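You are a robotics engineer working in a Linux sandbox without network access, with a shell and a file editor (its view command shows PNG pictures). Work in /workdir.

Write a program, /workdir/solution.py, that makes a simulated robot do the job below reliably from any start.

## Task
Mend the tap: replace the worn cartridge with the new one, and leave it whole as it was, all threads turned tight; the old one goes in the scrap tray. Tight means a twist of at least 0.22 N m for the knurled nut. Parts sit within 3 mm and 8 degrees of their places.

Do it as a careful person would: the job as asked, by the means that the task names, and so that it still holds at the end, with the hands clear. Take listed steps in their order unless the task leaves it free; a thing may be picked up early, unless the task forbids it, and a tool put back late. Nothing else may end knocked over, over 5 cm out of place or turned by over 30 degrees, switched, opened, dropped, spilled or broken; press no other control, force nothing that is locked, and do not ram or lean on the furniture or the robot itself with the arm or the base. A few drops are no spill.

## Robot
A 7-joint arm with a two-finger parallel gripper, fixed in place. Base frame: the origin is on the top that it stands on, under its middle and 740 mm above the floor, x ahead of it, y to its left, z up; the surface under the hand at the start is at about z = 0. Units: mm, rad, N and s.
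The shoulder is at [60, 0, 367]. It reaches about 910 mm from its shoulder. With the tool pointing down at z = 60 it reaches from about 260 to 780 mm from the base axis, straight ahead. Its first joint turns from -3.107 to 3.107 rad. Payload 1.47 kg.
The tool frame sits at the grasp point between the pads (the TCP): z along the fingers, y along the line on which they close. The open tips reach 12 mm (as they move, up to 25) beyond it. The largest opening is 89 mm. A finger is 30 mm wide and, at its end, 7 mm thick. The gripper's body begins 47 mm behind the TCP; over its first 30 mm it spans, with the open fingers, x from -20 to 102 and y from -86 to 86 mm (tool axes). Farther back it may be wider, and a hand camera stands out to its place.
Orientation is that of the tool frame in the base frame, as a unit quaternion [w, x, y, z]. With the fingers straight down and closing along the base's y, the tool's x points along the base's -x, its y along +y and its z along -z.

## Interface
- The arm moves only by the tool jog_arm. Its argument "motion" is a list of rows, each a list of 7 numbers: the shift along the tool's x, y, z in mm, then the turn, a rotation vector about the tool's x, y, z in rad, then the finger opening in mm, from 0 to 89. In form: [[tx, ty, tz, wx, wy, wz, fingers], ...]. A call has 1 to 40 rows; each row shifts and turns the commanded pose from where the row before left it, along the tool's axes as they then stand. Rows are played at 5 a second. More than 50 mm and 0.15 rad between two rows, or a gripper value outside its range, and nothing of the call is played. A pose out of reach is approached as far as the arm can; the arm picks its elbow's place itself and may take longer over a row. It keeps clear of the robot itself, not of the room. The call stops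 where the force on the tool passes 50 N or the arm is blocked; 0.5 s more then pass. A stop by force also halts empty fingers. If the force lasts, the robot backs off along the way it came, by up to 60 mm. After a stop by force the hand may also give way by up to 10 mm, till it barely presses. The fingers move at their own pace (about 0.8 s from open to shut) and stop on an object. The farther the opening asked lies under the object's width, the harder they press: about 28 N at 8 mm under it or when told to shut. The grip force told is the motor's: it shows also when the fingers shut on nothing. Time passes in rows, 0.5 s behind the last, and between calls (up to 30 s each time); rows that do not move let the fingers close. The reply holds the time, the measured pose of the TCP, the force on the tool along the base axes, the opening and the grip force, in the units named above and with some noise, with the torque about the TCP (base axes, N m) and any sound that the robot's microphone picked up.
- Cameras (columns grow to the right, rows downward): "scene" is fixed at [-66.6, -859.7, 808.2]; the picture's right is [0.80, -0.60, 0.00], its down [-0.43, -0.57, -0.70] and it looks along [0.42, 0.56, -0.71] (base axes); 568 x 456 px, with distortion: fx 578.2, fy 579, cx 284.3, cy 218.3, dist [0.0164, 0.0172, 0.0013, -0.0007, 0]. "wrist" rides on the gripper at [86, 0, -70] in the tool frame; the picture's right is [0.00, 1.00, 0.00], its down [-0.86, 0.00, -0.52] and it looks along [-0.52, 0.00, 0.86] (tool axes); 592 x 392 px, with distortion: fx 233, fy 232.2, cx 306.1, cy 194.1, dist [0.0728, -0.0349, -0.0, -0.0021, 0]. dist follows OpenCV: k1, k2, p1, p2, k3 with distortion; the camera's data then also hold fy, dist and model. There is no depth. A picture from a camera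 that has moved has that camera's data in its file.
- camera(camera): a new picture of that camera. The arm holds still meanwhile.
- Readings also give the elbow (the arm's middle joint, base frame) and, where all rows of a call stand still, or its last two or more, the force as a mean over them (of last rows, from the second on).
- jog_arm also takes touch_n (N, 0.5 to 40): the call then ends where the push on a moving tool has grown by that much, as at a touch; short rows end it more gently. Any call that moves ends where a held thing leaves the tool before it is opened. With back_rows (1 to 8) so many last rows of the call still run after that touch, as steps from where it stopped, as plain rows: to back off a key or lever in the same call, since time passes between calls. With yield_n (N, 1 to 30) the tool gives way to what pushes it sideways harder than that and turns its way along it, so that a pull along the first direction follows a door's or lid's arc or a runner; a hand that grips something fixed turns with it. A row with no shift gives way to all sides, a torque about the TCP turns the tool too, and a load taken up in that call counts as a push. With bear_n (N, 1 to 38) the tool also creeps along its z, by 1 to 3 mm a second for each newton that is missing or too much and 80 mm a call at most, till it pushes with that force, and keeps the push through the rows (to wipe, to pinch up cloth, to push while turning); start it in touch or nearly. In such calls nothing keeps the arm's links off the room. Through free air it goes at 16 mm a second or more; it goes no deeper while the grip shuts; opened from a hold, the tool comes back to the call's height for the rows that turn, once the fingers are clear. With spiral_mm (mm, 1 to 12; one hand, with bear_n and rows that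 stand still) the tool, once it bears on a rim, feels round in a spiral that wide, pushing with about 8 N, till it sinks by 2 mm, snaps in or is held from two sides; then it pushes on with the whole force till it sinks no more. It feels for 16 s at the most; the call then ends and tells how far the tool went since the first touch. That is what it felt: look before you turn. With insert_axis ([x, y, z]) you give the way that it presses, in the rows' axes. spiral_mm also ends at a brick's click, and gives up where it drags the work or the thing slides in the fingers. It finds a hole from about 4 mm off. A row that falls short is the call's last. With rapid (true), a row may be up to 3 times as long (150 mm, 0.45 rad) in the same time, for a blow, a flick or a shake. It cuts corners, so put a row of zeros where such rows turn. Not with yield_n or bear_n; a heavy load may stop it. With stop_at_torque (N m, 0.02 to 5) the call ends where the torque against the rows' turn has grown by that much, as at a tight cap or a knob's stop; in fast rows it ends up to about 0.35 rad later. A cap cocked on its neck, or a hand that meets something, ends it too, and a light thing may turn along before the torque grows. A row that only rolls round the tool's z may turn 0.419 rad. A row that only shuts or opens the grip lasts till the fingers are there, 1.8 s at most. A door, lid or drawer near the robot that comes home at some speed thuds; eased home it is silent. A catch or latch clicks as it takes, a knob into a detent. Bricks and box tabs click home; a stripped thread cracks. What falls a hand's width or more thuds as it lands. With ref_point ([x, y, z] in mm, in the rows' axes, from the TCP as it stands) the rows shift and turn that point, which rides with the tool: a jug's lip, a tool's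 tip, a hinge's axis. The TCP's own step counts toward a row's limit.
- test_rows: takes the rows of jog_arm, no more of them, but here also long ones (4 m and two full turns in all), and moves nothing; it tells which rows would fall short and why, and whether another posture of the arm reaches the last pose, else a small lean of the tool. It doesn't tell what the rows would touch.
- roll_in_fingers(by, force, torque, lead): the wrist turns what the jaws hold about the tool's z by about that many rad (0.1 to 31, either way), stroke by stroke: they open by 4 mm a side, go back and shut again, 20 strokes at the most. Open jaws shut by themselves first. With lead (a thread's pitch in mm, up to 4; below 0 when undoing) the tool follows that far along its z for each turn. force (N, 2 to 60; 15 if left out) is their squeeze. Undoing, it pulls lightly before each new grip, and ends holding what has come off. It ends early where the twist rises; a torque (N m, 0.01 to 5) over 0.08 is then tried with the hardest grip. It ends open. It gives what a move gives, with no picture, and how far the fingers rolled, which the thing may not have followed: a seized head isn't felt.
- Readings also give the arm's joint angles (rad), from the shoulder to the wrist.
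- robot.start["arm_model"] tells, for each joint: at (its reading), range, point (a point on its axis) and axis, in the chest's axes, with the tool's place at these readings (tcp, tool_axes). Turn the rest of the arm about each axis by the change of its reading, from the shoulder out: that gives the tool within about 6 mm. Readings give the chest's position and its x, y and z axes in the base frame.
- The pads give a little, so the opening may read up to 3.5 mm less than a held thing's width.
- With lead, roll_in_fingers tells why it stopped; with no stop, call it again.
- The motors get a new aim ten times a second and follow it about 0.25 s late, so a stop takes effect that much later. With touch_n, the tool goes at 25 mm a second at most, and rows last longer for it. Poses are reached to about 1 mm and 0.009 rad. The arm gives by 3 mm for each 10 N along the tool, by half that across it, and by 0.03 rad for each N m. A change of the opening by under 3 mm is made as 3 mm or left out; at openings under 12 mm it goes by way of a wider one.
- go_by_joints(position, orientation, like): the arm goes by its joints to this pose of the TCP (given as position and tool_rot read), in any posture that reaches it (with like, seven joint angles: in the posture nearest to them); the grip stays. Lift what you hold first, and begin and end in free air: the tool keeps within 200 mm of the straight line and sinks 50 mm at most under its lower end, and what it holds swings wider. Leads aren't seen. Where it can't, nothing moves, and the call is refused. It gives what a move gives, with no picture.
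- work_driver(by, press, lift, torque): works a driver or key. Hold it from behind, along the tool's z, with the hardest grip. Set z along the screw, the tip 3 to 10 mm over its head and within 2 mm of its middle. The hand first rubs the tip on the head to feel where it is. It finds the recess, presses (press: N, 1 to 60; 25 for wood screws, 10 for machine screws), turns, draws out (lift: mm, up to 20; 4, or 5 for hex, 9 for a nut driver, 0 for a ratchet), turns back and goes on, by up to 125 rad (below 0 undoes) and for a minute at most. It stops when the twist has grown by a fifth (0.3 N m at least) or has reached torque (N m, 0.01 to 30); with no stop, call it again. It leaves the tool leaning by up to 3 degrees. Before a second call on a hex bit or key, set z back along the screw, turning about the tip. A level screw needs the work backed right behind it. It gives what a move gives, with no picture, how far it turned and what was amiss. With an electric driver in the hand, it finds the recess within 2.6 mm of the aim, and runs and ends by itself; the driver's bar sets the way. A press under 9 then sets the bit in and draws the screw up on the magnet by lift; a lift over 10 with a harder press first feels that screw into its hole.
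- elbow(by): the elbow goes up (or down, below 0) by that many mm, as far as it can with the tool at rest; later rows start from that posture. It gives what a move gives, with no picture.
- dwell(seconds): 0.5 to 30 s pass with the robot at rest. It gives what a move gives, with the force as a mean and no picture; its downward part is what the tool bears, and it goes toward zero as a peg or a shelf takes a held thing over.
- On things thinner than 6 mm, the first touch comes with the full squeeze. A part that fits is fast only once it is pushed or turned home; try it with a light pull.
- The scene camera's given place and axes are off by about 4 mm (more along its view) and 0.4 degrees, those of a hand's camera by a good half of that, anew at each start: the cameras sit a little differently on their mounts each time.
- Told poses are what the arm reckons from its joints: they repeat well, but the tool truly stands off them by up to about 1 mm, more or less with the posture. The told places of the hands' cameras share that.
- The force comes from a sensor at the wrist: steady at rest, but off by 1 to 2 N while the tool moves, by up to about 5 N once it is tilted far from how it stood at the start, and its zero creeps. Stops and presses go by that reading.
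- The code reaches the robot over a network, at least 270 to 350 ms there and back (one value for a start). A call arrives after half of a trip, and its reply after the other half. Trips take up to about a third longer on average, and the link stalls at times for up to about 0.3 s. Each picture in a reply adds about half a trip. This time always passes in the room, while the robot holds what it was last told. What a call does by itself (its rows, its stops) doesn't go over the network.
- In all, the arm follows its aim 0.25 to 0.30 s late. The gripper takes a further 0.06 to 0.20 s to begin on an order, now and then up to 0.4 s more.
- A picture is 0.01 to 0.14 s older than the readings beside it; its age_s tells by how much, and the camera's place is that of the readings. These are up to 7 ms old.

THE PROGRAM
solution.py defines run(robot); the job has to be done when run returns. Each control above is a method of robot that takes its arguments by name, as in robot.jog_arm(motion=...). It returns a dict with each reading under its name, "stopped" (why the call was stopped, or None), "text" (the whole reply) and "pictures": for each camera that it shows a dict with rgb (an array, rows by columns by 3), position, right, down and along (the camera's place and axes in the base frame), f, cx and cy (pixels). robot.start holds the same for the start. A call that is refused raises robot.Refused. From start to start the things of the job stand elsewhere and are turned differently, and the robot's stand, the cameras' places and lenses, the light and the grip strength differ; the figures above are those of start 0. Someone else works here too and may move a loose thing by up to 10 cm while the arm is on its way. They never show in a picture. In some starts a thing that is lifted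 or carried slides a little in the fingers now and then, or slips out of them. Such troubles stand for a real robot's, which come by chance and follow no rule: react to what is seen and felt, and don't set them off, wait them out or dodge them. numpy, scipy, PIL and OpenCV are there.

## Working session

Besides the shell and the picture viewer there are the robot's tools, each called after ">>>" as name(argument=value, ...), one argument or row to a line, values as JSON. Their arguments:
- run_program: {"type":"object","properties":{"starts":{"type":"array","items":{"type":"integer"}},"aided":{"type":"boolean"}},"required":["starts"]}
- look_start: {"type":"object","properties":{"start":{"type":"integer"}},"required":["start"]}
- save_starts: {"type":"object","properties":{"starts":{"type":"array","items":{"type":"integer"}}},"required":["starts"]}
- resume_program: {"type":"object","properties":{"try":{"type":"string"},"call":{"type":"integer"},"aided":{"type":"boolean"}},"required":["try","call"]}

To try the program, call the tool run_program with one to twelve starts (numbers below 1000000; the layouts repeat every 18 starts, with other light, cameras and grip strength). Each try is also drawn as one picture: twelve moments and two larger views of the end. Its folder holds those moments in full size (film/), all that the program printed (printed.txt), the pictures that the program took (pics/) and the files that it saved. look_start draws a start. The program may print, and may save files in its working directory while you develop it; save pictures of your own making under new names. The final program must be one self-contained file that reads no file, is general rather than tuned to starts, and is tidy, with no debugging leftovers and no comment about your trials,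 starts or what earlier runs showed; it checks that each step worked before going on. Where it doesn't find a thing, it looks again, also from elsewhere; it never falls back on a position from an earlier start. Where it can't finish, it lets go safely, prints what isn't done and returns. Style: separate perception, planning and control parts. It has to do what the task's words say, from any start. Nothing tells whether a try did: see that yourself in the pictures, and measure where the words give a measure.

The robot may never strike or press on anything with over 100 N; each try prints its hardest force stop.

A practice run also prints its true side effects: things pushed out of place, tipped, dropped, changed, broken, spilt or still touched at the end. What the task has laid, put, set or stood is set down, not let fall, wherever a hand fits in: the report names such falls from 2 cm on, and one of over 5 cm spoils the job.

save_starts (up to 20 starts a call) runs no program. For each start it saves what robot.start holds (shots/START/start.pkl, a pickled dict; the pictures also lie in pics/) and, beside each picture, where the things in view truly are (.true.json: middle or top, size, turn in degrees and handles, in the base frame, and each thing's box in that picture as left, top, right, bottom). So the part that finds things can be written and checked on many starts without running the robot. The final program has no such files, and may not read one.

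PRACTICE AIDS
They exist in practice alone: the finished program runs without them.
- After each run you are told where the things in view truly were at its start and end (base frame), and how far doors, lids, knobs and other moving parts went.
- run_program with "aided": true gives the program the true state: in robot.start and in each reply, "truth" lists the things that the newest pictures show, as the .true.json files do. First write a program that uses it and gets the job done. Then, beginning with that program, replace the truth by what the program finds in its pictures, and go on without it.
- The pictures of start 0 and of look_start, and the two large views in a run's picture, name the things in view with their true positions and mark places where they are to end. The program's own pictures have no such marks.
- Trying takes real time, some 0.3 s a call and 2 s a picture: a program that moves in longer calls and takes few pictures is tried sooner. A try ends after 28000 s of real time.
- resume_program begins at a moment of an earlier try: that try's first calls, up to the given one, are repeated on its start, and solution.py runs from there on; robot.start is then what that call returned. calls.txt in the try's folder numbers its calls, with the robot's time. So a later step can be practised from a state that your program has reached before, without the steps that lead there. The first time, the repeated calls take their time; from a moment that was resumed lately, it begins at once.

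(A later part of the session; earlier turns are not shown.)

```bash
cd /workdir; cat src/c_fit.py
```

```text
# An outline is a line on a thing across which one colour channel falls off, going outward.
CHANNELS = {"grey": (1 / 3, 1 / 3, 1 / 3), "wood": (1.0, 0.0, 0.0), "steel": (0.0, 0.0, 1.0), "red": (1.0, -0.5, -0.5),
            "blue": (-0.5, -0.5, 1.0), "yellow": (0.5, 0.5, -1.0), "brown": (1.0, -1.0, 0.0)}
ANY = "any"     # in place of a channel: the colour changes in some way


@dataclass
class Outline:
    points: np.ndarray
    along: np.ndarray
    outward: np.ndarray
    channel: str
    either_way: bool = False    # the channel may also rise
    weight: float = 1.0

    def only(self, keep):
        return replace(self, points=self.points[keep], along=self.along[keep], outward=self.outward[keep])

    def seen(self, view, pose):
        """Its pixels in a view, and their outward normals."""
        pixels, along, outward = (view.project(pose.at(self.points + shift))
                                  for shift in (0, 0.5 * self.along, 0.5 * self.outward))
        normals = (along - pixels)[:, ::-1] * [1, -1]
        normals /= np.linalg.norm(normals, axis=1, keepdims=True) + 1e-9
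        return pixels, normals * np.sign(np.sum(normals * (outward - pixels), 1))[:, None]


def circle(centre, radius, channel, count=48, inward=False, **more):
    angles = np.linspace(0, 2 * np.pi, count, endpoint=False)
    radial = np.column_stack([np.cos(angles), np.sin(angles), np.zeros(count)])
    return Outline(centre + radius * radial, np.cross(UP, radial), -radial if inward else radial, channel, **more)


def segment(start, end, outward, channel, count, **more):
    start, end = np.array(start, float), np.array(end, float)
    along = (end - start) / np.linalg.norm(end - start)
    return Outline(np.linspace(start, end, count), np.tile(along, (count, 1)), np.tile(outward, (count, 1)),
                   channel, **more)


def dot_outlines(height):
    return [circle([0, -DOT_OFFSET, height], 3.0, "red", 16, weight=1.5),
            circle([0, DOT_OFFSET, height], 3.0, "blue", 16, weight=1.5)]


def tap_outlines(eye):
    """The handle's dots, and those top edges of the board that stand out clearly from eye."""
    outlines = dot_outlines(HANDLE.home + DOT_HEIGHT)
    for axis in (0, 1):
        for sign in (-1, 1):
            outward, along = sign * np.eye(3)[axis], np.eye(3)[1 - axis]
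            middle = outward * BOARD_HALF[axis] + UP * BOARD_TOP
            span = along * (BOARD_HALF[1 - axis] - 8)
            slant = (eye - middle) @ outward / (eye[2] - BOARD_TOP)
            if not -0.01 < slant < 0.3:
                edge = segment(middle - span, middle + span, outward, "wood", 20 if axis else 40)
                outlines.append(edge.only(np.abs(edge.points[:, 1]) > 45))
    return outlines


def facing(ring, eye, low, high):
    """The arc of a circle that faces eye by between low and high, as a cosine."""
    share = ring.points[:, :2] @ eye[:2] / np.hypot(*ring.points[0, :2]) / np.hypot(*eye[:2])
    return ring.only((low <= share) & (share <= high))


def cartridge_outlines(part, eye):
    """The visible edges of the body and the collar."""
    colour = "blue" if part is NEW else "brown"
    across = np.cross(UP, eye) / np.hypot(*eye[:2])
    if np.hypot(*eye[:2]) < 0.2 * eye[2]:
        outlines = [circle([0, 0, 32], 16.5, colour)]
    else:
        outlines = [segment(side * 16.5 + 4 * UP, side * 16.5 + 28 * UP, side, colour, 8) for side in (across, -across)]
        outlines += [facing(circle([0, 0, 0.2], 16.5, colour), eye, 0.3, 1),
                     facing(circle([0, 0, 44.9], 11.7, "grey", either_way=True), eye, -0.85, -0.1)]
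    if part is NEW:
        outlines.append(facing(circle([0, 0, 31.8], 12.3, colour, inward=True), eye, 0.3, 1))
    return outlines


def part_outlines(part, eye):
    """What can be seen of a part from eye, which is given in the part's own frame."""
    if part is HANDLE:
        lever = [segment([45, y, 24], [70, y, 26], [0, np.sign(y), 0], "grey", 8, either_way=True, weight=0.5)
                 for y in (-8.5, 8.5)]
        return dot_outlines(DOT_HEIGHT) + [circle([0, 0, 28], 17.0, "grey", 32, either_way=True, weight=0.5)] + lever
    if part is DOME:
        return [circle([0, 0, 28], 12.85, "steel", inward=True), circle([0, 0, 28], 18.7, "grey", either_way=True),
                facing(circle([0, 0, 19.8], 26.8, "grey", either_way=True), eye, 0.4, 1)]
    if part is NUT:
        return [circle([0, 0, 16], 12.3, "yellow", inward=True), circle([0, 0, 15.6], 23.8, "yellow")]
    return cartridge_outlines(part, eye)


@cache
def section(part):
    """The solid of a part's round body, as a raster over radius and height in half millimetres."""
    raster = np.zeros((64, 144), np.uint8)
    cv2.fillPoly(raster, [np.round(2 * np.array(part.profile)[:, ::-1] + [2, 0]).astype(np.int32)], 1)
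    return cv2.erode(raster, np.ones((3, 3), np.uint8)) > 0


def handle_details(eye):
    """The three edges of the lever that face eye, and the dots or the socket."""
    faces = np.sign(np.cross(LEVER[1] - LEVER[0], eye - LEVER[0])[[0, 2, 1]] * [0, 1, -1])
    sides = faces * LEVER_HALF * [[0, 1, 1], [0, 1, -1], [0, -1, 1]]
    pieces = [segment(*(LEVER + side), side, ANY, 16) for side in sides]
    if eye[2] > DOT_HEIGHT + 0.25 * np.hypot(*eye[:2]):
        pieces += dot_outlines(DOT_HEIGHT)
    if eye[2] < -0.25 * np.hypot(*eye[:2]):
        corners = np.array([[1, 1, 0], [-1, 1, 0], [-1, -1, 0], [1, -1, 0], [1, 1, 0]]) * SOCKET_HALF
        pieces += [segment(start, end, start + end, ANY, 5) for start, end in zip(corners, corners[1:])]
    return pieces


def body_outline(part, eye):
    """The creases and the silhouette of a part that can be seen from eye, however it lies."""
    pieces = []
    for (r0, z0), (r1, z1) in zip(part.profile, part.profile[1:] + part.profile[:1]):
        if r0:
            pieces.append(circle([0, 0, z0], r0, ANY, int(1.6 * r0)))
        if z1 > z0 and r0:
            cosine = (r0 + (z0 - eye[2]) * (r0 - r1) / (z1 - z0)) / (np.hypot(*eye[:2]) + 1e-6)
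            for side in (-1, 1) * bool(abs(cosine) < 1):
                radial = turn_z(np.arctan2(eye[1], eye[0]) + side * np.arccos(cosine))[:, 0]
                ends = r0 * radial + z0 * UP, r1 * radial + z1 * UP
                pieces.append(segment(*ends, radial, ANY, int((z1 - z0) / 3) + 1))
    if part is HANDLE:
        pieces += handle_details(eye)
    outline = Outline(*(np.concatenate([getattr(piece, field) for piece in pieces])
                        for field in ("points", "along", "outward")), ANY)
    sight = (eye - outline.points) / np.linalg.norm(eye - outline.points, axis=1, keepdims=True)
    rays = outline.points[:, None] + np.arange(1, 56, 1.3)[:, None] * sight[:, None]
    radius, height = np.hypot(rays[..., 0], rays[..., 1]), rays[..., 2]
    hidden = section(part)[np.clip(2 * radius + 0.5, 0, 63).astype(int), np.clip(2 * height + 2.5, 0, 143).astype(int)]
    return outline.only(~hidden.any(1))


class Edges:
    """Where the picture has the edges that belong to the outlines of a thing near a pose."""

    def __init__(self, view, pose, outlines, reach):
        steps = np.arange(-reach - 1.5, reach + 1.6, 0.5)
        found = []
        for outline in outlines:
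            pixels, normals = outline.seen(view, pose)
            profile = view.sample(view.rgb, pixels[:, None] + steps[:, None] * normals[:, None])
            fall = (profile[:, :-4] + profile[:, 1:-3] - profile[:, 3:-1] - profile[:, 4:]) / 2
            fall = np.abs(fall).mean(-1) if outline.channel is ANY else fall @ CHANNELS[outline.channel]
            fall = np.abs(fall) if outline.either_way else fall
            offsets = steps[2:-2]
            peak = 1 + np.argmax((fall * (1 - 0.4 * (offsets / (reach + 0.5)) ** 2))[:, 1:-1], 1)
            before, top, after = (fall[np.arange(len(peak)), peak + k] for k in (-1, 0, 1))
            offset = offsets[peak] + 0.25 * np.clip((after - before) / (2 * top - before - after + 1e-6), -1, 1)
            clear = (top > 3.5) & (top >= before) & (top >= after) & view.shows(pose.at(outline.points), reach + 3)
            found.append((outline.points, pixels + offset[:, None] * normals, normals,
                          clear * np.clip(top / 15, 0, 1) * outline.weight))
        self.view = view
        self.points, self.pixels, self.normals, self.weights = map(np.concatenate, zip(*found))

    def misses(self, pose, camera=None):
        return np.sum((self.view.project(pose.at(self.points), camera) - self.pixels) * self.normals, 1)

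    def support(self, pose):
        """The share of the outlines that the picture bears out."""
        return np.mean((self.weights > 0) & (np.abs(self.misses(pose)) < 1.0))


def solve(misses, spread):
    """The change that makes the misses (in pixels) least; spread tells what change to expect."""
    spread = np.asarray(spread, float)

    def terms(scaled):
        miss = misses(scaled * spread) / 0.4
        return np.append(np.sign(miss) * np.sqrt(np.log1p(miss ** 2)), scaled)
    return least_squares(terms, np.zeros(len(spread)), method="lm", max_nfev=30 * len(spread)).x * spread


def calibrate(views, tap, mount):
    """Fits the tap's place and the camera's place on the hand to views of the whole tap."""
    for reach in (6, 4, 2, 2):
        edges = [Edges(view, tap, tap_outlines(tap.local(view.camera.p)), reach) for view in views]

        def changed(change):
            return tap @ Pose.of(*change[:2], 0, change[2]), mount.nudged(change[3:])

        def misses(change):
            pose, trial = changed(change)
            return np.concatenate([e.weights * e.misses(pose, e.view.hand @ trial) for e in edges]) / (reach / 2)
        tap, mount = changed(solve(misses, [10, 10, 0.05, 3, 3, 5, 0.006, 0.006, 0.006]))
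        for view in views:
            view.camera = view.hand @ mount
    return tap, mount, np.median([e.support(tap) for e in edges])


def find_dots(views, centre, reach, height):
    """Best place for the handle's pair of dots at a height: their middle and yaw, and a score."""
    grid = level_grid(centre, reach, 1.0, height)
    marks = []
    for view in views:
        log = view.sample(view.log, view.project(grid))
        spots = cv2.GaussianBlur(log, (0, 0), 1.3) - cv2.GaussianBlur(log, (0, 0), 5.0)
        marks.append([spots[..., 0] - spots[..., 1:].max(-1), spots[..., 2] - spots[..., :2].max(-1)])
    red, blue = np.mean(marks, 0)
    best = (None, -np.inf)
    for yaw in np.radians(np.arange(0, 360, 10)):
        dx, dy, _ = turn_z(yaw) @ [0, DOT_OFFSET, 0]
        score = np.minimum(*(cv2.warpAffine(image, np.array([[1, 0, sign * dy], [0, 1, sign * dx]]), image.shape[::-1])
                             for image, sign in ((red, 1), (blue, -1))))
        index = np.unravel_index(score.argmax(), score.shape)
        if score[index] > best[1]:
            best = (Pose.of(*grid[index], yaw), score[index])
    return best


# How far a part may be from where it is thought to be: shifts and turns in the hand's axes.
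STANDING = (4, 4, 0, 0, 0, 0.1)
ON_AXIS = (0, 0, 4, 0, 0, 0.1)
ASKEW = (3, 3, 6, 0.1, 0.1, 0.2)
IN_FINGERS = (2, 1, 4, 0, 0.05, 0.03)
SLID = (3, 1, 4, 0, 0, 0.03)


def fit_part(view, part, pose, spread, reaches=(5, 2.5, 1.5)):
    """Draws a part's pose onto its edges in a view; returns the pose and how well it is borne out."""
    spread = np.array(spread, float) * [1, 1, 1, 1, 1, part is HANDLE]
    for reach in reaches:
        edges = Edges(view, pose, part_outlines(part, pose.local(view.camera.p)), reach)
        frame = Pose(pose.at(UP * part.height), view.hand.R)
        within = frame.inverse() @ pose
        change = solve(lambda c: edges.weights * edges.misses(frame.nudged(c) @ within) / max(reach / 2, 1), spread)
        pose = frame.nudged(change) @ within
    return pose, edges.support(pose)


def find_slide(view, part, pose):
    """The pose of a held part that may have slid or swung between the pads, and its support."""
    best = fit_part(view, part, pose, SLID)
    guesses = [pose.shifted(view.hand.R @ [x, 0, z]) for x in np.arange(-18, 19, 3) for z in np.arange(-18, 22, 3)]
    outlines = part_outlines(part, pose.local(view.camera.p))
    guesses.sort(key=lambda guess: -Edges(view, guess, outlines, 3).weights.sum())
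    for guess, spread in [(guess, SLID) for guess in guesses[:4]] + [(guess, IN_FINGERS) for guess in guesses[:4]]:
        fit = fit_part(view, part, guess, spread, reaches=(5, 2.5, 1.5, 1.5))
        if fit[1] > best[1] + 0.12:
            best = fit
    return best


def ring_contrast(image, step, inside, outside):
    """For each cell of a level grid, the mean over one ring round it less that over another."""
    radius = np.linalg.norm(level_grid((0, 0), max(inside + outside), step, 0), axis=-1)
    plus, minus = ((low <= radius) & (radius <= high) for low, high in (inside, outside))
    return fftconvolve(image, plus / plus.sum() - minus / minus.sum(), "same")


def peaks(grid, score, allowed, size):
    """The allowed points of a grid where the score is the highest in a window, the best first."""
    chosen = allowed & (score == ndimage.maximum_filter(score, size))
    return grid[chosen][np.argsort(-score[chosen])]


def round_marks(view, part, centre, reach, ground):
    """A few places where the view shows the colours of a round part that stands on the ground."""
    if part is NUT:
        image, height, inside, outside = view.yellow, 16, (14, 21), (32, 40)
    elif part is DOME:
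        image, height, inside, outside = view.log[..., 2], 28, (14, 17.5), (0, 10)
    else:
        image, height, inside, outside = view.blue if part is NEW else view.wood, 18, (0, 16), (38, 46)
    grid = level_grid(centre, reach + 40, 1.5, ground + height)
    score = ring_contrast(view.sample(image, view.project(grid)), 1.5, inside, outside)
    near = view.shows(grid, 8) & (np.linalg.norm(grid[..., :2] - centre[:2], axis=-1) < reach)
    return [Pose.of(*point[:2], ground) for point in peaks(grid, score, near & (score > 0.15), 21)[:6]]


def find_part(view, part, centre, reach, ground):
    """A part that stands on the ground within reach of centre: its pose and support, or None and 0."""
    if part is HANDLE:
        dots, score = find_dots([view], centre, reach, ground + DOT_HEIGHT)
        guesses = [dots.shifted(-UP * DOT_HEIGHT)] if score > 0.12 else []
    else:
        guesses = round_marks(view, part, centre, reach, ground)
    fits = [fit_part(view, part, guess, STANDING) for guess in guesses]
    return max(fits, key=lambda fit: fit[1], default=(None, 0.0))


def colour_of(view, part):
    """The pixels that may belong to a part."""
    return view.yellow if part is NUT else view.blue if part is NEW else view.wood if part is WORN else view.steel


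def find_strays(view, part, centre, reach, in_sight):
    """Points of the table, the likeliest first, where a view shows a patch of a part's colour and size.

    in_sight tells for points whether nothing that is known stands between them and the camera.
    """
    grid = level_grid(centre, reach, 4.0, 14.0)
    patches = view.sample(colour_of(view, part), view.project(grid)) * view.shows(grid)
    patches[patches > 0] *= in_sight(grid[patches > 0], view)
    score = ring_contrast(patches, 4.0, (0, part.radius), (48, 60))
    return peaks(grid * [1, 1, 0], score, score > 0.2, 13)


@cache
def skin_points(part):
    """Points on the part that have its colour."""
    corners = np.array(part.profile[:3] if part is NEW else part.profile, float)
    middles = (corners[1:] + corners[:-1]) / 2
    rings = [circle([0, 0, height], 0.92 * radius, ANY, 10).points for radius, height in middles]
    return np.concatenate(rings + [np.linspace(*LEVER, 25)] * (part is HANDLE))


def likeness(views, part, pose, shifts=np.zeros((1, 3)), wide=False):
    """How well the views agree with a part at a pose, for each of some shifts of it."""
    total = 0.0
    for view in views:
        pixels, normals = body_outline(part, pose.local(view.camera.p)).seen(view, pose)
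        layers = np.round(np.arctan2(normals[:, 1], normals[:, 0]) * 8 / np.pi).astype(int) % 8
        middle = pose.at(UP * WAIST)
        moves = view.project(middle + shifts) - view.project(middle)
        ridges = view.wide_ridges if wide else view.ridges
        total += mean_at([ridges[layer] for layer in layers], pixels, moves)
        skin = view.project(pose.at(skin_points(part)))
        total += 0.3 * mean_at([colour_of(view, part)] * len(skin), skin, moves)
    return total / len(views)


def mean_at(images, pixels, moves):
    """The mean over the pixels, each in its own image, for each of some moves of all of them."""
    moves = np.clip(moves.round(), -80, 80).astype(int)
    low, size = moves.min(0), np.ptp(moves, axis=0) + 1
    total = np.zeros(size[::-1], np.float32)
    for image, (column, row) in zip(images, pixels.round().astype(int) + low):
        patch = image[max(row, 0):max(row + size[1], 0), max(column, 0):max(column + size[0], 0)]
        total[max(-row, 0):max(-row, 0) + patch.shape[0], max(-column, 0):max(-column, 0) + patch.shape[1]] += patch
    return total[moves[:, 1] - low[1], moves[:, 0] - low[0]] / len(pixels)


def fit_body(views, part, pose):
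    """Draws a part's pose onto its edges in several views."""
    for reach in (5, 3, 2):
        edges = [Edges(view, pose, [body_outline(part, pose.local(view.camera.p))], reach) for view in views]
        frame = pose @ Pose.of(0, 0, WAIST)

        def changed(change):
            return frame.nudged(change) @ Pose.of(0, 0, -WAIST)
        pose = changed(solve(lambda c: np.concatenate([e.weights * e.misses(changed(c)) for e in edges]) / reach,
                             (3, 3, 3, 0.1, 0.1, 0.1 * (part is HANDLE))))
    return pose


def part_points(part):
    """Points on the corners of a part."""
    points = [circle([0, 0, height], radius, "grey", 8).points for radius, height in part.profile if radius]
    return np.concatenate(points + [np.linspace(*LEVER, 4) + side * LEVER_HALF for side in (-1, 1)] * (part is HANDLE))


def underside(part, pose):
    return pose.at(part_points(part))[:, 2].min()


def attitudes(part):
    """Turns with which a part may rest: a round one may lean any way, the whole handle rests in four ways."""
    if part is HANDLE:
        rests = Rotation.from_euler("YXZ", [[0, 0, 0], [177, 0, 0], [0, 90, -9], [0, -90, 9]], degrees=True).as_matrix()
        counts = [48] * 4
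    else:
        tilts = np.radians([0, 25, 50, 72, 90, 108, 130, 155, 180])
        rests, counts = map(turn_y, tilts), np.maximum(np.round(32 * np.sin(tilts)), 1).astype(int)
    return [turn_z(2 * np.pi * step / count) @ rest for rest, count in zip(rests, counts) for step in range(count)]


def resting_guesses(views, part, point):
    """The likeliest poses of a part that stands, lies or leans near a point and a little over it."""
    flat = level_grid((0, 0), 30, 2.0, 0).reshape(-1, 3)
    shifts = np.concatenate([flat + UP * lift for lift in (0, 4, 8, 13, 18, 23)])
    guesses = {}
    for turn in attitudes(part):
        pose = Pose(point, turn) @ Pose.of(0, 0, -WAIST)
        pose = pose.shifted(UP * (point[2] - underside(part, pose)))
        scores = likeness(views, part, pose, shifts, wide=True)
        guesses[pose.shifted(shifts[scores.argmax()])] = scores.max() - 0.03 * abs(np.sin(2 * pose.tilt))
    return sorted(guesses, key=guesses.get)[-10:]


def lever_guesses(views, hubs):
    """The likeliest poses of the handle for some poses of its hub, which looks much the same either way up."""
    hubs = hubs + [hub @ Pose.of(0, 0, HUB.profile[-1][1], 0, np.pi) for hub in hubs]
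    guesses = [hub @ Pose.of(0, 0, 0, yaw) for hub in hubs for yaw in np.radians(np.arange(0, 360, 6))]
    guesses = [guess for guess in guesses if underside(HANDLE, guess) > -10]
    return sorted(guesses, key=lambda guess: likeness(views, HANDLE, guess, wide=True)[0])[-10:]


def clearness(views, part, pose):
    """How much better the views bear out a part at a pose than a little beside it, where edges fit by chance."""
    beside = [pose.shifted(shift) for shift in circle(np.zeros(3), 7.0, ANY, 6).points]
    gains, colours = [], []
    for view in views:
        outline = body_outline(part, pose.local(view.camera.p))
        support, *chance = (Edges(view, trial, [outline], 2).support(trial) for trial in [pose] + beside)
        gains.append(support - np.mean(chance))
        colours.append(view.sample(colour_of(view, part), view.project(pose.at(skin_points(part)))[None]))
    return np.mean(gains) * min(np.mean(colours) / 0.5, 1)


def best_fits(views, part, guesses):
    """The guesses drawn onto the part's edges, the best first."""
    fits = [fit_body(views, part, guess) for guess in guesses]
    return sorted(fits, key=lambda fit: -likeness(views, part, fit)[0] - clearness(views, part, fit))


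def find_body(views, part, point):
    """The pose of a part near a point, however it lies, and its clearness."""
    found = []
    for _ in range(2):
        guesses = resting_guesses(views, part, point)
        if part is HANDLE:
            guesses += lever_guesses(views, best_fits(views, HUB, resting_guesses(views, HUB, point))[:2])
        found = best_fits(views, part, guesses + found)[:1]
        aside = (found[0].at(UP * WAIST) - point) * [1, 1, 0]
        if np.linalg.norm(aside) < 15:
            break
        point = point + aside
    return found[0], clearness(views, part, found[0])


def find_lug(views, pose):
    """The new cartridge's pose with x along its lug, a white block on the blue body, and a score."""
    yaws = np.radians(np.arange(0, 360, 2))
    radial = np.column_stack([np.cos(yaws), np.sin(yaws), 0 * yaws])
    total, weights = 0.0, 0.3
    for view in views:
        points = pose.p + radial[:, None] * np.array([17.5, 18.5, 19.0, 19.0])[:, None] + np.outer([28, 28, 26, 23], UP)
        light = view.sample(view.rgb[..., 0], view.project(points)).mean(1)
        middle, sides = ndimage.uniform_filter1d(light, 5, mode="wrap"), ndimage.uniform_filter1d(light, 3, mode="wrap")
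        contrast = np.log((middle + 15) / (np.maximum(np.roll(sides, 9), np.roll(sides, -9)) + 15))
        sight = view.camera.p - points[:, 0]
        distance = np.linalg.norm(sight, axis=1)
        weight = (np.sum(sight * radial, 1) / distance > -0.15) * view.shows(points[:, 0]) * (200 / distance) ** 2
        total, weights = total + weight * contrast, weights + weight
    score = total / weights
    return Pose.of(*pose.p, yaws[score.argmax()]), score.max()
```

```bash
cd /workdir; cat src/d_plan.py
```

```text
# ======================================================================================
# Planning
# ======================================================================================

SHOULDER = np.array([60.0, 0.0, 367.0])
WRIST_HEIGHT, WRIST_OFFSET, ARM_LENGTH = 247.0, 76.0, 632.0
NEAREST_REACH = 200.0
EASY_REACH = (290.0, 630.0)             # between these distances from its axis the arm moves freely
CAMERA_AT = np.array([86.0, 0.0, 70.0])     # in the hand's frame
YAWS = np.radians(np.arange(0, 360, 15))
PITCHES = (-1.05, 0.52)                 # between these the hand and its camera clear the table
CARRY_HEIGHT = 42.0                     # of a carried part over the table
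PLAY = 15.0                             # by how much the fingers stand wider than a fallen part
MARGIN = 30.0                           # a hand that is farther from everything counts as clear


@dataclass(frozen=True)
class Block:
    """A box with rounded edges that stands for a known thing."""
    pose: Pose
    half: tuple
    rounding: float = 0.0

    @staticmethod
    def rod(start, end, radius):
        along = end - start
        turn = Rotation.align_vectors([along], [UP])[0].as_matrix()
        return Block(Pose((start + end) / 2, turn), (0, 0, np.linalg.norm(along) / 2), radius)

    def distance(self, points):
        beyond = np.abs(self.pose.local(points)) - self.half
        return np.linalg.norm(np.maximum(beyond, 0), axis=-1) + np.minimum(beyond.max(-1), 0) - self.rounding


def fixture_blocks(tap):
    """The board, the tap's body and the spout."""
    spout = (tap @ Pose.of(0, 0, 0, SPOUT_YAW)).at(SPOUT_LINE)
    return [Block(tap, (BOARD_HALF[0], BOARD_HALF[1] + 12, BOARD_TOP + 4)),
            Block.rod(tap.p, tap.at([0, 0, 75]), 27.0),
            *(Block.rod(start, end, 12.0) for start, end in zip(spout, spout[1:]))]


def part_blocks(part, pose):
    if part in CARTRIDGES:
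        return [Block.rod(pose.at([0, 0, 12]), pose.at([0, 0, 30]), 17.0), Block.rod(pose.p, pose.at([0, 0, 60]), 7.0)]
    rounding = part.height / 2
    blocks = [Block(pose @ Pose.of(0, 0, rounding), (part.radius - rounding,) * 2 + (0,), rounding)]
    if part is HANDLE:
        blocks.append(Block.rod(*pose.at(LEVER - [5, 0, 1]), 9.0))
    return blocks


def tray_blocks(tray):
    """The four walls."""
    x, y = TRAY_HALF - 2
    return [Block(tray @ Pose.of(*middle, 0), (*half, TRAY_RIM)) for sign in (-1, 1)
            for middle, half in (((sign * x, 0), (2, y)), ((0, sign * y), (x, 2)))]


@cache
def hand_points(opening, steep=False):
    """Points all over the hand, in its own frame; the wrist counts too if the hand leans steeply."""
    side, tip = opening / 2, np.interp(opening, [33, 70, 89], [25.5, 19, 13])
    boxes = [((-38, 38), (-53, 53), (60, 130)), ((-22, 22), (-53, 53), (47, 60)),
             ((-57, -38), (-25, 25), (85, 125)), ((75, 105), (-45, 45), (60, 105)),
             ((38, 75), (-25, 25), (85, 105)), ((-42, 42), (-42, 42), (130, 260))]
    boxes += [((-80, 80), (-105, 105), (210, 310))] * steep
    for sign in (-1, 1):
        boxes += [((-12, 12), (sign * side, sign * (side + 9)), (-tip, 15)),
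                  ((-15, 15), (sign * side, sign * (side + 28)), (15, 45)),
                  ((-18, 18), (sign * side, sign * (side + 44)), (45, 72))]
    ticks = ([np.linspace(low, high, int(abs(high - low) / 20) + 2) for low, high in box] for box in boxes)
    return np.concatenate([np.stack(np.meshgrid(*axes), -1).reshape(-1, 3) for axes in ticks])


class Space:
    """The room over the table; a cell is empty once a camera has seen the table through it."""
    STEP = 12.0
    OVERHANG = 10       # layers in which a thing may stand out over empty cells

    def __init__(self):
        axes = np.arange(-600, 960, self.STEP), np.arange(-900, 900, self.STEP), np.arange(1, 25) * self.STEP
        self.cells = np.stack(np.meshgrid(*axes, indexing="ij"), -1).astype(np.float32)
        self.empty = np.zeros(self.cells.shape[:3], bool)
        self._distances = None

    def carve(self, view, tap):
        """Takes in a view; the board and the tray are low, so they count like the table."""
        low = (view.table | view.red).astype(np.uint8)
        board = tap.at([[x * BOARD_HALF[0], y * BOARD_HALF[1], BOARD_TOP]
                        for x in np.linspace(-1, 1, 5) for y in np.linspace(-1, 1, 9)])
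        pixels = view.project(board[view.shows(board)])
        if len(pixels) > 2:
            cv2.fillConvexPoly(low, cv2.convexHull(pixels.round().astype(np.int32)), 1)
        low = np.pad(low, 1)
        index = np.nonzero(~self.empty)
        cells = self.cells[index]
        column, row = np.clip(view.project(cells).round() + 1, 0, np.array(low.shape[::-1]) - 1).astype(int).T
        sight = view.camera.p - cells
        self.empty[index] = (low[row, column] > 0) & (sight[:, 2] > 0.5 * np.hypot(sight[:, 0], sight[:, 1]))
        self._distances = None

    def explain(self, blocks, margin=22.0):
        """Leaves the cells round known things to their blocks."""
        index = np.nonzero(~self.empty)
        self.empty[index] = np.min([block.distance(self.cells[index]) for block in blocks], 0) < margin
        self._distances = None

    def distance(self, points):
        """How far the points are from all that may be there."""
        if self._distances is None:
            layers = np.arange(self.empty.shape[2] + 5)
            heights = np.where(self.empty.any(-1), self.empty.argmax(-1), self.empty.shape[2])
            taken = layers < ndimage.grey_closing(heights, 3)[..., None]
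            taken[..., :self.OVERHANG] |= ~self.empty[..., :self.OVERHANG]
            taken = ndimage.binary_opening(taken, np.ones((2, 2, 1)))
            self._distances = (ndimage.distance_transform_edt(~taken) - 0.7) * self.STEP
        index = (points - self.cells[0, 0, 0]) / self.STEP
        return ndimage.map_coordinates(self._distances, np.moveaxis(index, -1, 0), order=1, mode="nearest")


def heading(point):
    return np.arctan2(point[..., 1] - SHOULDER[1], point[..., 0] - SHOULDER[0])


def radius_of(point):
    return np.linalg.norm((point - SHOULDER)[..., :2], axis=-1)


def polar(direction, radius, height):
    x, y = SHOULDER[0] + radius * np.cos(direction), SHOULDER[1] + radius * np.sin(direction)
    return np.stack([x, y, np.full_like(x, height)], -1)


def wrist_roll(hand):
    """About where the last joint stands for a hand pose."""
    return wrap(heading(hand.p) - hand.yaw)


def overreach(hand):
    """By how much a hand pose is too far for the arm."""
    wrist = hand.at(UP * WRIST_HEIGHT) - SHOULDER
    along = wrist @ hand.R[:, 2]
    return np.hypot(np.linalg.norm(wrist - along * hand.R[:, 2]) - WRIST_OFFSET, along) - ARM_LENGTH


def strain(points):
    """By how much points are nearer to the arm's axis, or farther from it, than suits the arm."""
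    return np.maximum(2 * (EASY_REACH[0] - radius_of(points)), radius_of(points) - EASY_REACH[1]).clip(0)


def in_reach(hand):
    return overreach(hand) < 0 and radius_of(hand.at(UP * WRIST_HEIGHT)) > NEAREST_REACH


def drawn_in(hand, nearest=0.0):
    """The pose, shifted toward or from the arm's axis until the arm reaches it."""
    outward = polar(heading(hand.p), 1, 0) - polar(0, 0, 0)
    hand = hand.shifted(outward * max(nearest - radius_of(hand.p), 0))
    while overreach(hand) > 0 and radius_of(hand.p) > 300:
        hand = hand.shifted(-outward * (overreach(hand) + 0.5))
    return hand


def at_height(hand, height):
    return hand.shifted(UP * (height - hand.p[2]))


def backed(hand, by):
    return hand @ Pose.of(0, 0, by)


def way_in(hand):
    return [backed(hand, by) for by in (0, 25, 50, 75, 100)]


def is_steep(hand):
    return bool(abs(hand.pitch) > 0.58)


def level(hand):
    return Pose.of(*hand.p, hand.yaw)


def line(start, goal, step):
    """Poses on the straight way; a sideways skew of the start wears off on it."""
    angles = np.array([start.yaw, np.arcsin(start.R[2, 1]), start.pitch])
    shift, turn = goal.p - start.p, wrap([goal.yaw, 0, goal.pitch] - angles)
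    count = int(np.ceil(max(np.linalg.norm(shift) / step, np.abs(turn).sum() / 0.125, 1)))
    return [Pose(start.p + share * shift, Rotation.from_euler("ZXY", angles + share * turn).as_matrix())
            for share in np.arange(1, count + 1) / count]


def joined(start, corners, goal):
    """Poses on straight ways through some corners."""
    poses = [start]
    for pose in corners:
        if np.linalg.norm(pose.p - poses[-1].p) > 3 or abs(wrap(pose.yaw - poses[-1].yaw)) > 0.02:
            poses += line(poses[-1], pose, 36.0)
    return poses[1:] + line(poses[-1], goal, 36.0)


def sweep(start, roll, goal, height, step=35.0):
    """Upright poses on a level arc round the arm's axis; the hand turns the way that its last joint allows."""
    swing = wrap(heading(goal.p) - heading(start.p))
    near, far = radius_of(start.p), radius_of(goal.p)
    turn = swing + roll - wrap(roll + wrist_roll(goal) - wrist_roll(start))
    count = int(np.ceil(max(np.hypot(far - near, swing * max(near, far)) / step, abs(turn) / 0.125, 1)))
    return [drawn_in(Pose.of(*polar(heading(start.p) + share * swing, near + share * (far - near), height),
                             start.yaw + share * turn))
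            for share in np.arange(count + 1) / count]


def grasp_pose(part, place, yaw, pitch=0.0):
    """The hand on a part that stands at place; it leans about the middle of its pads."""
    return backed(Pose.of(*place.at(UP * (part.hold - 18)), yaw, pitch), 18)


def lengthwise(held):
    """Whether a part is held by its two ends."""
    return abs(held.R[1, 2]) > 0.7


def span(part, held):
    """The width of a fallen part between the pads."""
    return part.height if lengthwise(held) else 2 * part.radius


def lean_of(held):
    """The pitch of a part in the hand."""
    return np.pi / 2 if lengthwise(held) else np.arctan2(held.R[0, 2], held.R[2, 2])


def rest_for(part, held):
    """The most nearly upright pitch for a held part to rest with, the hand's pitch for it, and what that lacks."""
    rests = np.pi * np.array([0.5] if lengthwise(held) else [0, 0.5, -0.5, 1])
    pitches = wrap(rests - lean_of(held))
    possible = np.clip(pitches, *PITCHES)
    lacks = np.abs(pitches - possible)
    index = np.argmax(lacks < np.where(rests == 0, part.steady, 0.15))
    return rests[index], possible[index], lacks[index]


def righting_cost(part, place, held):
    """How badly a hold on a part that lies at place serves to stand it up."""
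    if part is WORN:
        return 0.0
    rest, pitch, lack = rest_for(part, held)
    no_better = abs(rest) > max(place.tilt - 0.3, 0)
    on_lever = (turn_y(pitch) @ held.R)[2, 0] < -0.3
    return 35 * no_better + (200 * on_lever if part is HANDLE else 120 * lack)


def holds(part, place):
    """Ways to put the pads on a part as it lies: their height on it, the hand's yaw, and its pitches."""
    pitches = np.array([PITCHES[1], 0.3, 0.0, -0.3, -0.55, -0.8, -1.0])
    height, axis = min(WAIST, part.height / 2 + 3), np.arctan2(*place.R[1::-1, 2])
    if part is HANDLE and abs(place.R[2, 1]) > 0.7:     # on its side: one finger passes the lever by the hub's foot
        return [(0.0, axis, pitches[pitches <= 0]), (0.0, axis + np.pi, pitches[pitches >= 0])]
    if part is HANDLE:
        return [(height, place.yaw + turn, pitches) for turn in (0, np.pi)]
    if np.sin(place.tilt) < LEANING:
        return [(height, yaw, pitches) for yaw in YAWS]
    endwise = [(part.height / 2, axis + turn, pitches) for turn in (-np.pi / 2, np.pi / 2) if abs(place.R[2, 2]) < 0.3]
    return endwise + [(height, axis + turn, pitches) for turn in (0, np.pi)]


class Planner:
    """Knows where things are, and chooses hand poses and ways that keep clear of them."""
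    LEANS = (0.0, 0.12, -0.12, 0.22, -0.22, 0.35, -0.35)
    TRAVEL_HEIGHTS = (150.0, 175.0, 200.0, 240.0, 290.0, 345.0)

    def __init__(self):
        self.space = Space()
        self.tap = self.tray = None
        self.places = {}        # of the parts that are not in the hand
        self.lost = None        # the part that is being looked for; it may be perched on the tap
        self.strangers = []     # blocks for unknown things that were felt
        self.hindered = []      # hand poses that something was in the way of

    def home(self, part):
        return self.tap.shifted(UP * part.home)

    def note(self, part, place, before=None):
        """Notes where a loose part was seen. The dome shows no turn, so it keeps the one that it had before."""
        if part is DOME and before is not None and place.tilt < LEANING:
            place = Pose.of(*place.p, before.yaw)
        self.places[part], self.lost = place, None
        self.space.explain(part_blocks(part, place))

    def off_axis(self, pose):
        return np.hypot(*(pose.p - self.tap.p)[:2])

    def on_tap(self, place):
        return self.off_axis(place) < 15 and place.p[2] > 60

    def in_tray(self, points, margin=0.0):
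        return self.tray is not None and np.all(np.abs(self.tray.local(points)[..., :2]) < TRAY_HALF - margin)

    def tray_holds(self, place, margin=0.0):
        """Whether all of the worn cartridge is over the tray."""
        return self.in_tray(place.at(part_points(WORN)), margin)

    def ground(self, point):
        """The height that a loose part stands at."""
        if np.all(np.abs(self.tap.local(point)[:2]) < BOARD_HALF):
            return BOARD_TOP
        return TRAY_FLOOR if self.in_tray(point) else 0.0

    def blocks(self, without=None):
        blocks = fixture_blocks(self.tap) + self.strangers + (tray_blocks(self.tray) if self.tray else [])
        if self.lost:
            blocks.append(Block.rod(self.tap.p, self.tap.at(UP * (self.lost.entry + self.lost.height - 15)), 25.0))
        return blocks + [block for part, place in self.places.items() if part is not without
                         for block in part_blocks(part, place)]

    def room(self, points):
        """How far points are from all that is known or may be there."""
        return np.min([self.space.distance(points)] + [block.distance(points) for block in self.blocks()], 0)

    def in_sight(self, points, view):
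        """Whether only empty room lies between a wrist camera and each of some points near the table."""
        fingers = Block(view.hand @ Pose.of(0, 0, 30), (20, 95, 55))
        rays = points[:, None] + np.linspace(-0.06, 0.9, 25)[:, None] * (view.camera.p - points)[:, None]
        return np.all(np.minimum(self.room(rays), fingers.distance(rays)) > 3, 1)

    def crowding(self, hands, points, blocks):
        """A cost that is 0 where the points, riding with the hand poses, are clear of everything."""
        points = np.array([hand.at(points) for hand in hands])
        unseen = np.clip(1 - self.space.distance(points) / MARGIN, 0, 1)
        known = np.min([block.distance(points) for block in blocks], 0) if blocks else np.full(unseen.shape, MARGIN)
        costs = unseen ** 2 + np.clip(1 - known / MARGIN, 0, 1) ** 2 + 10 * np.clip(8 - known, 0, 10)
        return costs.sum(1).max()

    def cost(self, hand, points, blocks):
        """How bad it is to bring the hand to a pose along its own axis."""
        if not in_reach(hand):
            return np.inf
        tried = sum((abs(np.sin(hand.yaw - other.yaw)) < 0.4) + 2 * (np.trace(hand.R.T @ other.R) > 2.8)
                    for other in self.hindered if np.hypot(*(hand.p - other.p)[:2]) < 20)
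        return self.crowding(way_in(hand), points, blocks) + roll_cost(hand) + 50 * tried

    def cramped(self, part):
        """Whether the hand has no room to take a standing part from above."""
        points, blocks = hand_points(part.opening), self.blocks(without=part)
        return not any(min(block.distance(pose.at(points)).min() for pose in way_in(hand) for block in blocks) > 0
                       for hand in self.grasps(part)[:5])

    def tap_pose(self, part, yaws):
        """The hand on a part that sits on the tap, with the best of the yaws from the lever."""
        hands = [grasp_pose(part, self.home(part), self.tap.yaw + yaw) for yaw in yaws]
        return min(hands, key=lambda hand: self.cost(hand, hand_points(part.opening), []))

    def grasps(self, part):
        """Hand poses for a loose part, the best first."""
        place, points, blocks = self.places[part], hand_points(part.opening), self.blocks(without=part)
        yaws = place.yaw + (np.array([0, np.pi]) if part is HANDLE else YAWS)

        def cost(hand):
            fitting = at_height(self.tap @ place.inverse() @ hand, part.home + part.hold)
            keyed = part in (HANDLE, DOME, NEW)
            return (self.cost(hand, points, blocks) + 60 * abs(hand.pitch)
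                    + keyed * min(self.cost(fitting, points, []), 20))
        hands = [grasp_pose(part, place, yaw, lean) for yaw in yaws for lean in self.LEANS]
        return ranked({hand: cost(hand) for hand in hands})

    def awkward_costs(self, part, place):
        """Hand poses for a part that has fallen or is cramped, with their costs; good ones let it be stood up."""
        blocks, costs = self.blocks(without=part), {}
        for height, yaw, pitches in holds(part, place):
            pad = place.at(UP * height)
            for pitch in pitches:
                hand = backed(Pose.of(*pad[:2], max(pad[2], self.ground(pad) + 15), yaw, pitch), 18)
                held = hand.inverse() @ place
                inward = is_steep(hand) * (1 - np.cos(yaw - heading(hand.p)))
                costs[hand] = (self.cost(hand, hand_points(span(part, held) + PLAY, is_steep(hand)), blocks)
                               + 5 * abs(pitch) + 10 * lengthwise(held) + 40 * inward
                               + righting_cost(part, place, held))
        return costs

    def awkward_grasps(self, part):
        return ranked(self.awkward_costs(part, self.places[part]))

    def free_spots(self, start, steep):
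        """Points of free table, with a cost that is low near the tap and near start, and where there is much room."""
        spots = level_grid(SHOULDER, 720, 20.0, 12.0).reshape(-1, 3)
        spots = spots[self.room(spots) > 50]
        x, y, _ = self.tap.local(spots).T
        beyond_spout = np.abs(wrap(np.arctan2(y, x) - SPOUT_YAW)) < 0.8
        directions, radii = heading(spots), radius_of(spots)
        shares = np.linspace(0, 1, 15)[:, None]
        ways = polar(directions + shares * wrap(heading(start.p) - directions),
                     radii + shares * (radius_of(start.p) - radii), 130)
        wrists = polar(directions, radii - 215, 135) if steep else spots
        costs = (0.5 * (np.hypot(x, y) + np.abs(y)) + 0.6 * np.hypot(*(spots - start.p).T[:2]) + 120 * beyond_spout
                 + 5 * (70 - self.space.distance(ways).min(0)).clip(0) + 3 * np.maximum(strain(spots), strain(wrists))
                 + 6 * (90 - self.room(spots)).clip(0) + 1000 * (self.room(spots) < 60)
                 + 8 * steep * (130 - self.room(wrists)).clip(0))
        return [(spots[index], costs[index] / 50) for index in np.argsort(costs)]

    def parkings(self, part, held, start):
        """Hand poses that set a held part on free table, as upright as can be, the best first."""
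        rest, pitch, _ = rest_for(part, held)
        steep = bool(pitch < -0.6)
        points = hand_points(max(part.opening, span(part, held) + 22 * steep), steep)
        points, blocks = np.concatenate([points, held.at(part_points(part))]), self.blocks()
        costs = {}
        for spot, cost in self.free_spots(start, steep)[:80 if steep else 25]:
            for turn in wrap(heading(spot) + np.array([-0.15, 0, 0.15]) - start.yaw if steep else YAWS[::2]):
                hand = setting(part, held, spot, 0.0, start.yaw + turn, pitch)
                costs[hand] = self.cost(hand, points, blocks) + cost + 0.6 * abs(turn)
        if rest:        # it will still lie, and has to be taken again from there
            costs = {hand: costs[hand] + min(*self.awkward_costs(part, hand @ held).values(), 80)
                     for hand in ranked(costs)[:24]}
        return ranked(costs)

    def scrappings(self, held, start):
        """Hand poses that set the held cartridge in the tray, standing or lying, the best first."""
        lean = lean_of(held)
        square = np.round(lean / (np.pi / 2)) * np.pi / 2 - lean
        points, blocks = hand_points(span(WORN, held) + PLAY), self.blocks()
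        costs = {}
        for x, y in product((-1, 0, 1), repeat=2):
            spot = self.tray.at([*(TRAY_HALF - 32) * [x, y], 0])
            for yaw, more in product(self.tray.yaw + YAWS[::2], self.LEANS + (0.5, -0.5)):
                hand = setting(WORN, held, spot, TRAY_FLOOR, yaw, np.clip(square + more, *PITCHES))
                if self.tray_holds(hand @ held, 12):
                    costs[hand] = (self.cost(hand, points, blocks) + 40 * abs(hand.pitch - square)
                                   + 3 * (abs(x) + abs(y)) + abs(wrap(yaw - start.yaw)))
        return ranked(costs)

    def route(self, start, roll, goal, points):
        """The lowest clear way: straight up, across, and down to the goal."""
        blocks = self.blocks() if self.tap else []
        ways = []
        for height in self.TRAVEL_HEIGHTS[0 if self.tap else -1:]:
            height = max(height, goal.p[2], min(start.p[2], 180))
            across = sweep(start, roll, goal, height)
            ways.append((self.crowding(across[2:-2] or across, points, blocks) + height / 25, across))
        across = min(ways, key=lambda way: way[0])[1]
        up = [drawn_in(pose) for pose in line(start, at_height(level(start), across[0].p[2]), 25.0)]
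        down = [drawn_in(pose) for pose in line(at_height(level(goal), across[0].p[2]), goal, 25.0)]
        return up + across[1:] + down

    def lowest(self, hand, opening, margin, floor, load=np.zeros((0, 3))):
        """The lowest height from which up a hand pose, and what it carries, keeps a margin from everything."""
        heights = np.arange(floor, self.TRAVEL_HEIGHTS[-1], 6.0)
        points = at_height(hand, 0).at(np.concatenate([hand_points(opening, is_steep(hand)), load]))
        blocked = np.any(self.room(points + heights[:, None, None] * UP) < margin, 1)
        return heights[blocked].max(initial=floor - 6.0) + 6.0

    def carriages(self, start, roll, goal, part, held):
        """Low ways for a held part, which cross the board's edge by the shortest line; the best first."""
        load = held.at(part_points(part))
        floor = CARRY_HEIGHT - min((load @ pose.R[2]).min() for pose in (start, level(start), goal))
        leaving, coming = (self.off_axis(pose @ held) < 15 for pose in (start, goal))
        ways = []
        for side in (1, -1) if leaving != coming else (0,):
            aside = self.tap.R[:, 0] * side * (BOARD_HALF[0] + part.radius + 20)
            first = drawn_in(level(start).shifted(aside), NEAREST_REACH + 15) if leaving else level(start)
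            last = drawn_in(level(goal).shifted(aside), NEAREST_REACH + 15) if coming else level(goal)
            across = sweep(first, wrap(roll + wrap(wrist_roll(first) - wrist_roll(start))), last, floor, 18.0)
            poses = [start] + line(start, first, 30.0)[:-1] + across + line(last, goal, 30.0)
            heights = [self.lowest(pose, span(part, held), 15.0, floor, load) for pose in poses]
            heights = ndimage.maximum_filter1d(heights, 3)
            heights[-1] = max(heights[-1], goal.p[2])
            heights = np.minimum(np.maximum.accumulate(heights), np.maximum.accumulate(heights[::-1])[::-1])
            poses = [drawn_in(at_height(pose, height)) for pose, height in zip(poses, heights)]
            track = np.array([pose.p for pose in poses])
            lengths = np.linalg.norm(np.diff(track, axis=0), axis=1)
            ways.append((lengths @ (heights - floor + 20 + strain(track) / 2)[1:], joined(start, poses, goal)))
        return [poses for _, poses in sorted(ways, key=lambda way: way[0])]

    def viewpoints(self, point, roll):
        """Low hand poses that show a point freely from three sides, beginning near the last joint's roll."""
        rolls = np.linspace(1, -1, 9) * np.copysign(2.3, roll)
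        hands = [drawn_in(Pose.of(*point[:2], 150, heading(point) - roll) @ Pose.of(15, 0, 0), 240.0) for roll in rolls]
        heights = np.array([self.lowest(hand, 89, 25.0, point[2] + 110) for hand in hands])
        hands = [drawn_in(at_height(hand, height)) for hand, height in zip(hands, heights)]
        sights = np.array([np.linspace(point + UP * WAIST, hand.at(CAMERA_AT), 30)[5:] for hand in hands])
        room = np.min([block.distance(sights) for block in self.blocks()], (0, 2))
        faults = np.clip(20 - room, 0, 25) / 10 + heights / 80

        def worth(trio):
            return np.sqrt(np.diff(trio)).sum() - faults[list(trio)].sum()
        return [hands[index] for index in max(combinations(range(len(hands)), 3), key=worth)]

    def lookout(self, point, height, roll=0.0):
        """A hand pose from which the camera shows a point and what is round it."""
        return drawn_in(Pose.of(*point[:2], height, heading(point) - roll), nearest=260.0)


def roll_cost(hand):
    roll = abs(wrist_roll(hand))
    return 0.2 * roll + 60 * max(roll - 2.4, 0) ** 2


def setting(part, held, spot, ground, yaw, pitch):
    """The hand pose with this yaw and pitch in which a held part touches the ground at a spot."""
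    hand = Pose.of(0, 0, 0, yaw, pitch)
    place = hand @ held
    return hand.shifted([*(spot - place.at(UP * WAIST))[:2], ground - underside(part, place)])


def ranked(costs):
    """The hand poses of finite cost, the best first."""
    return sorted((hand for hand in costs if np.isfinite(costs[hand])), key=costs.get)
```

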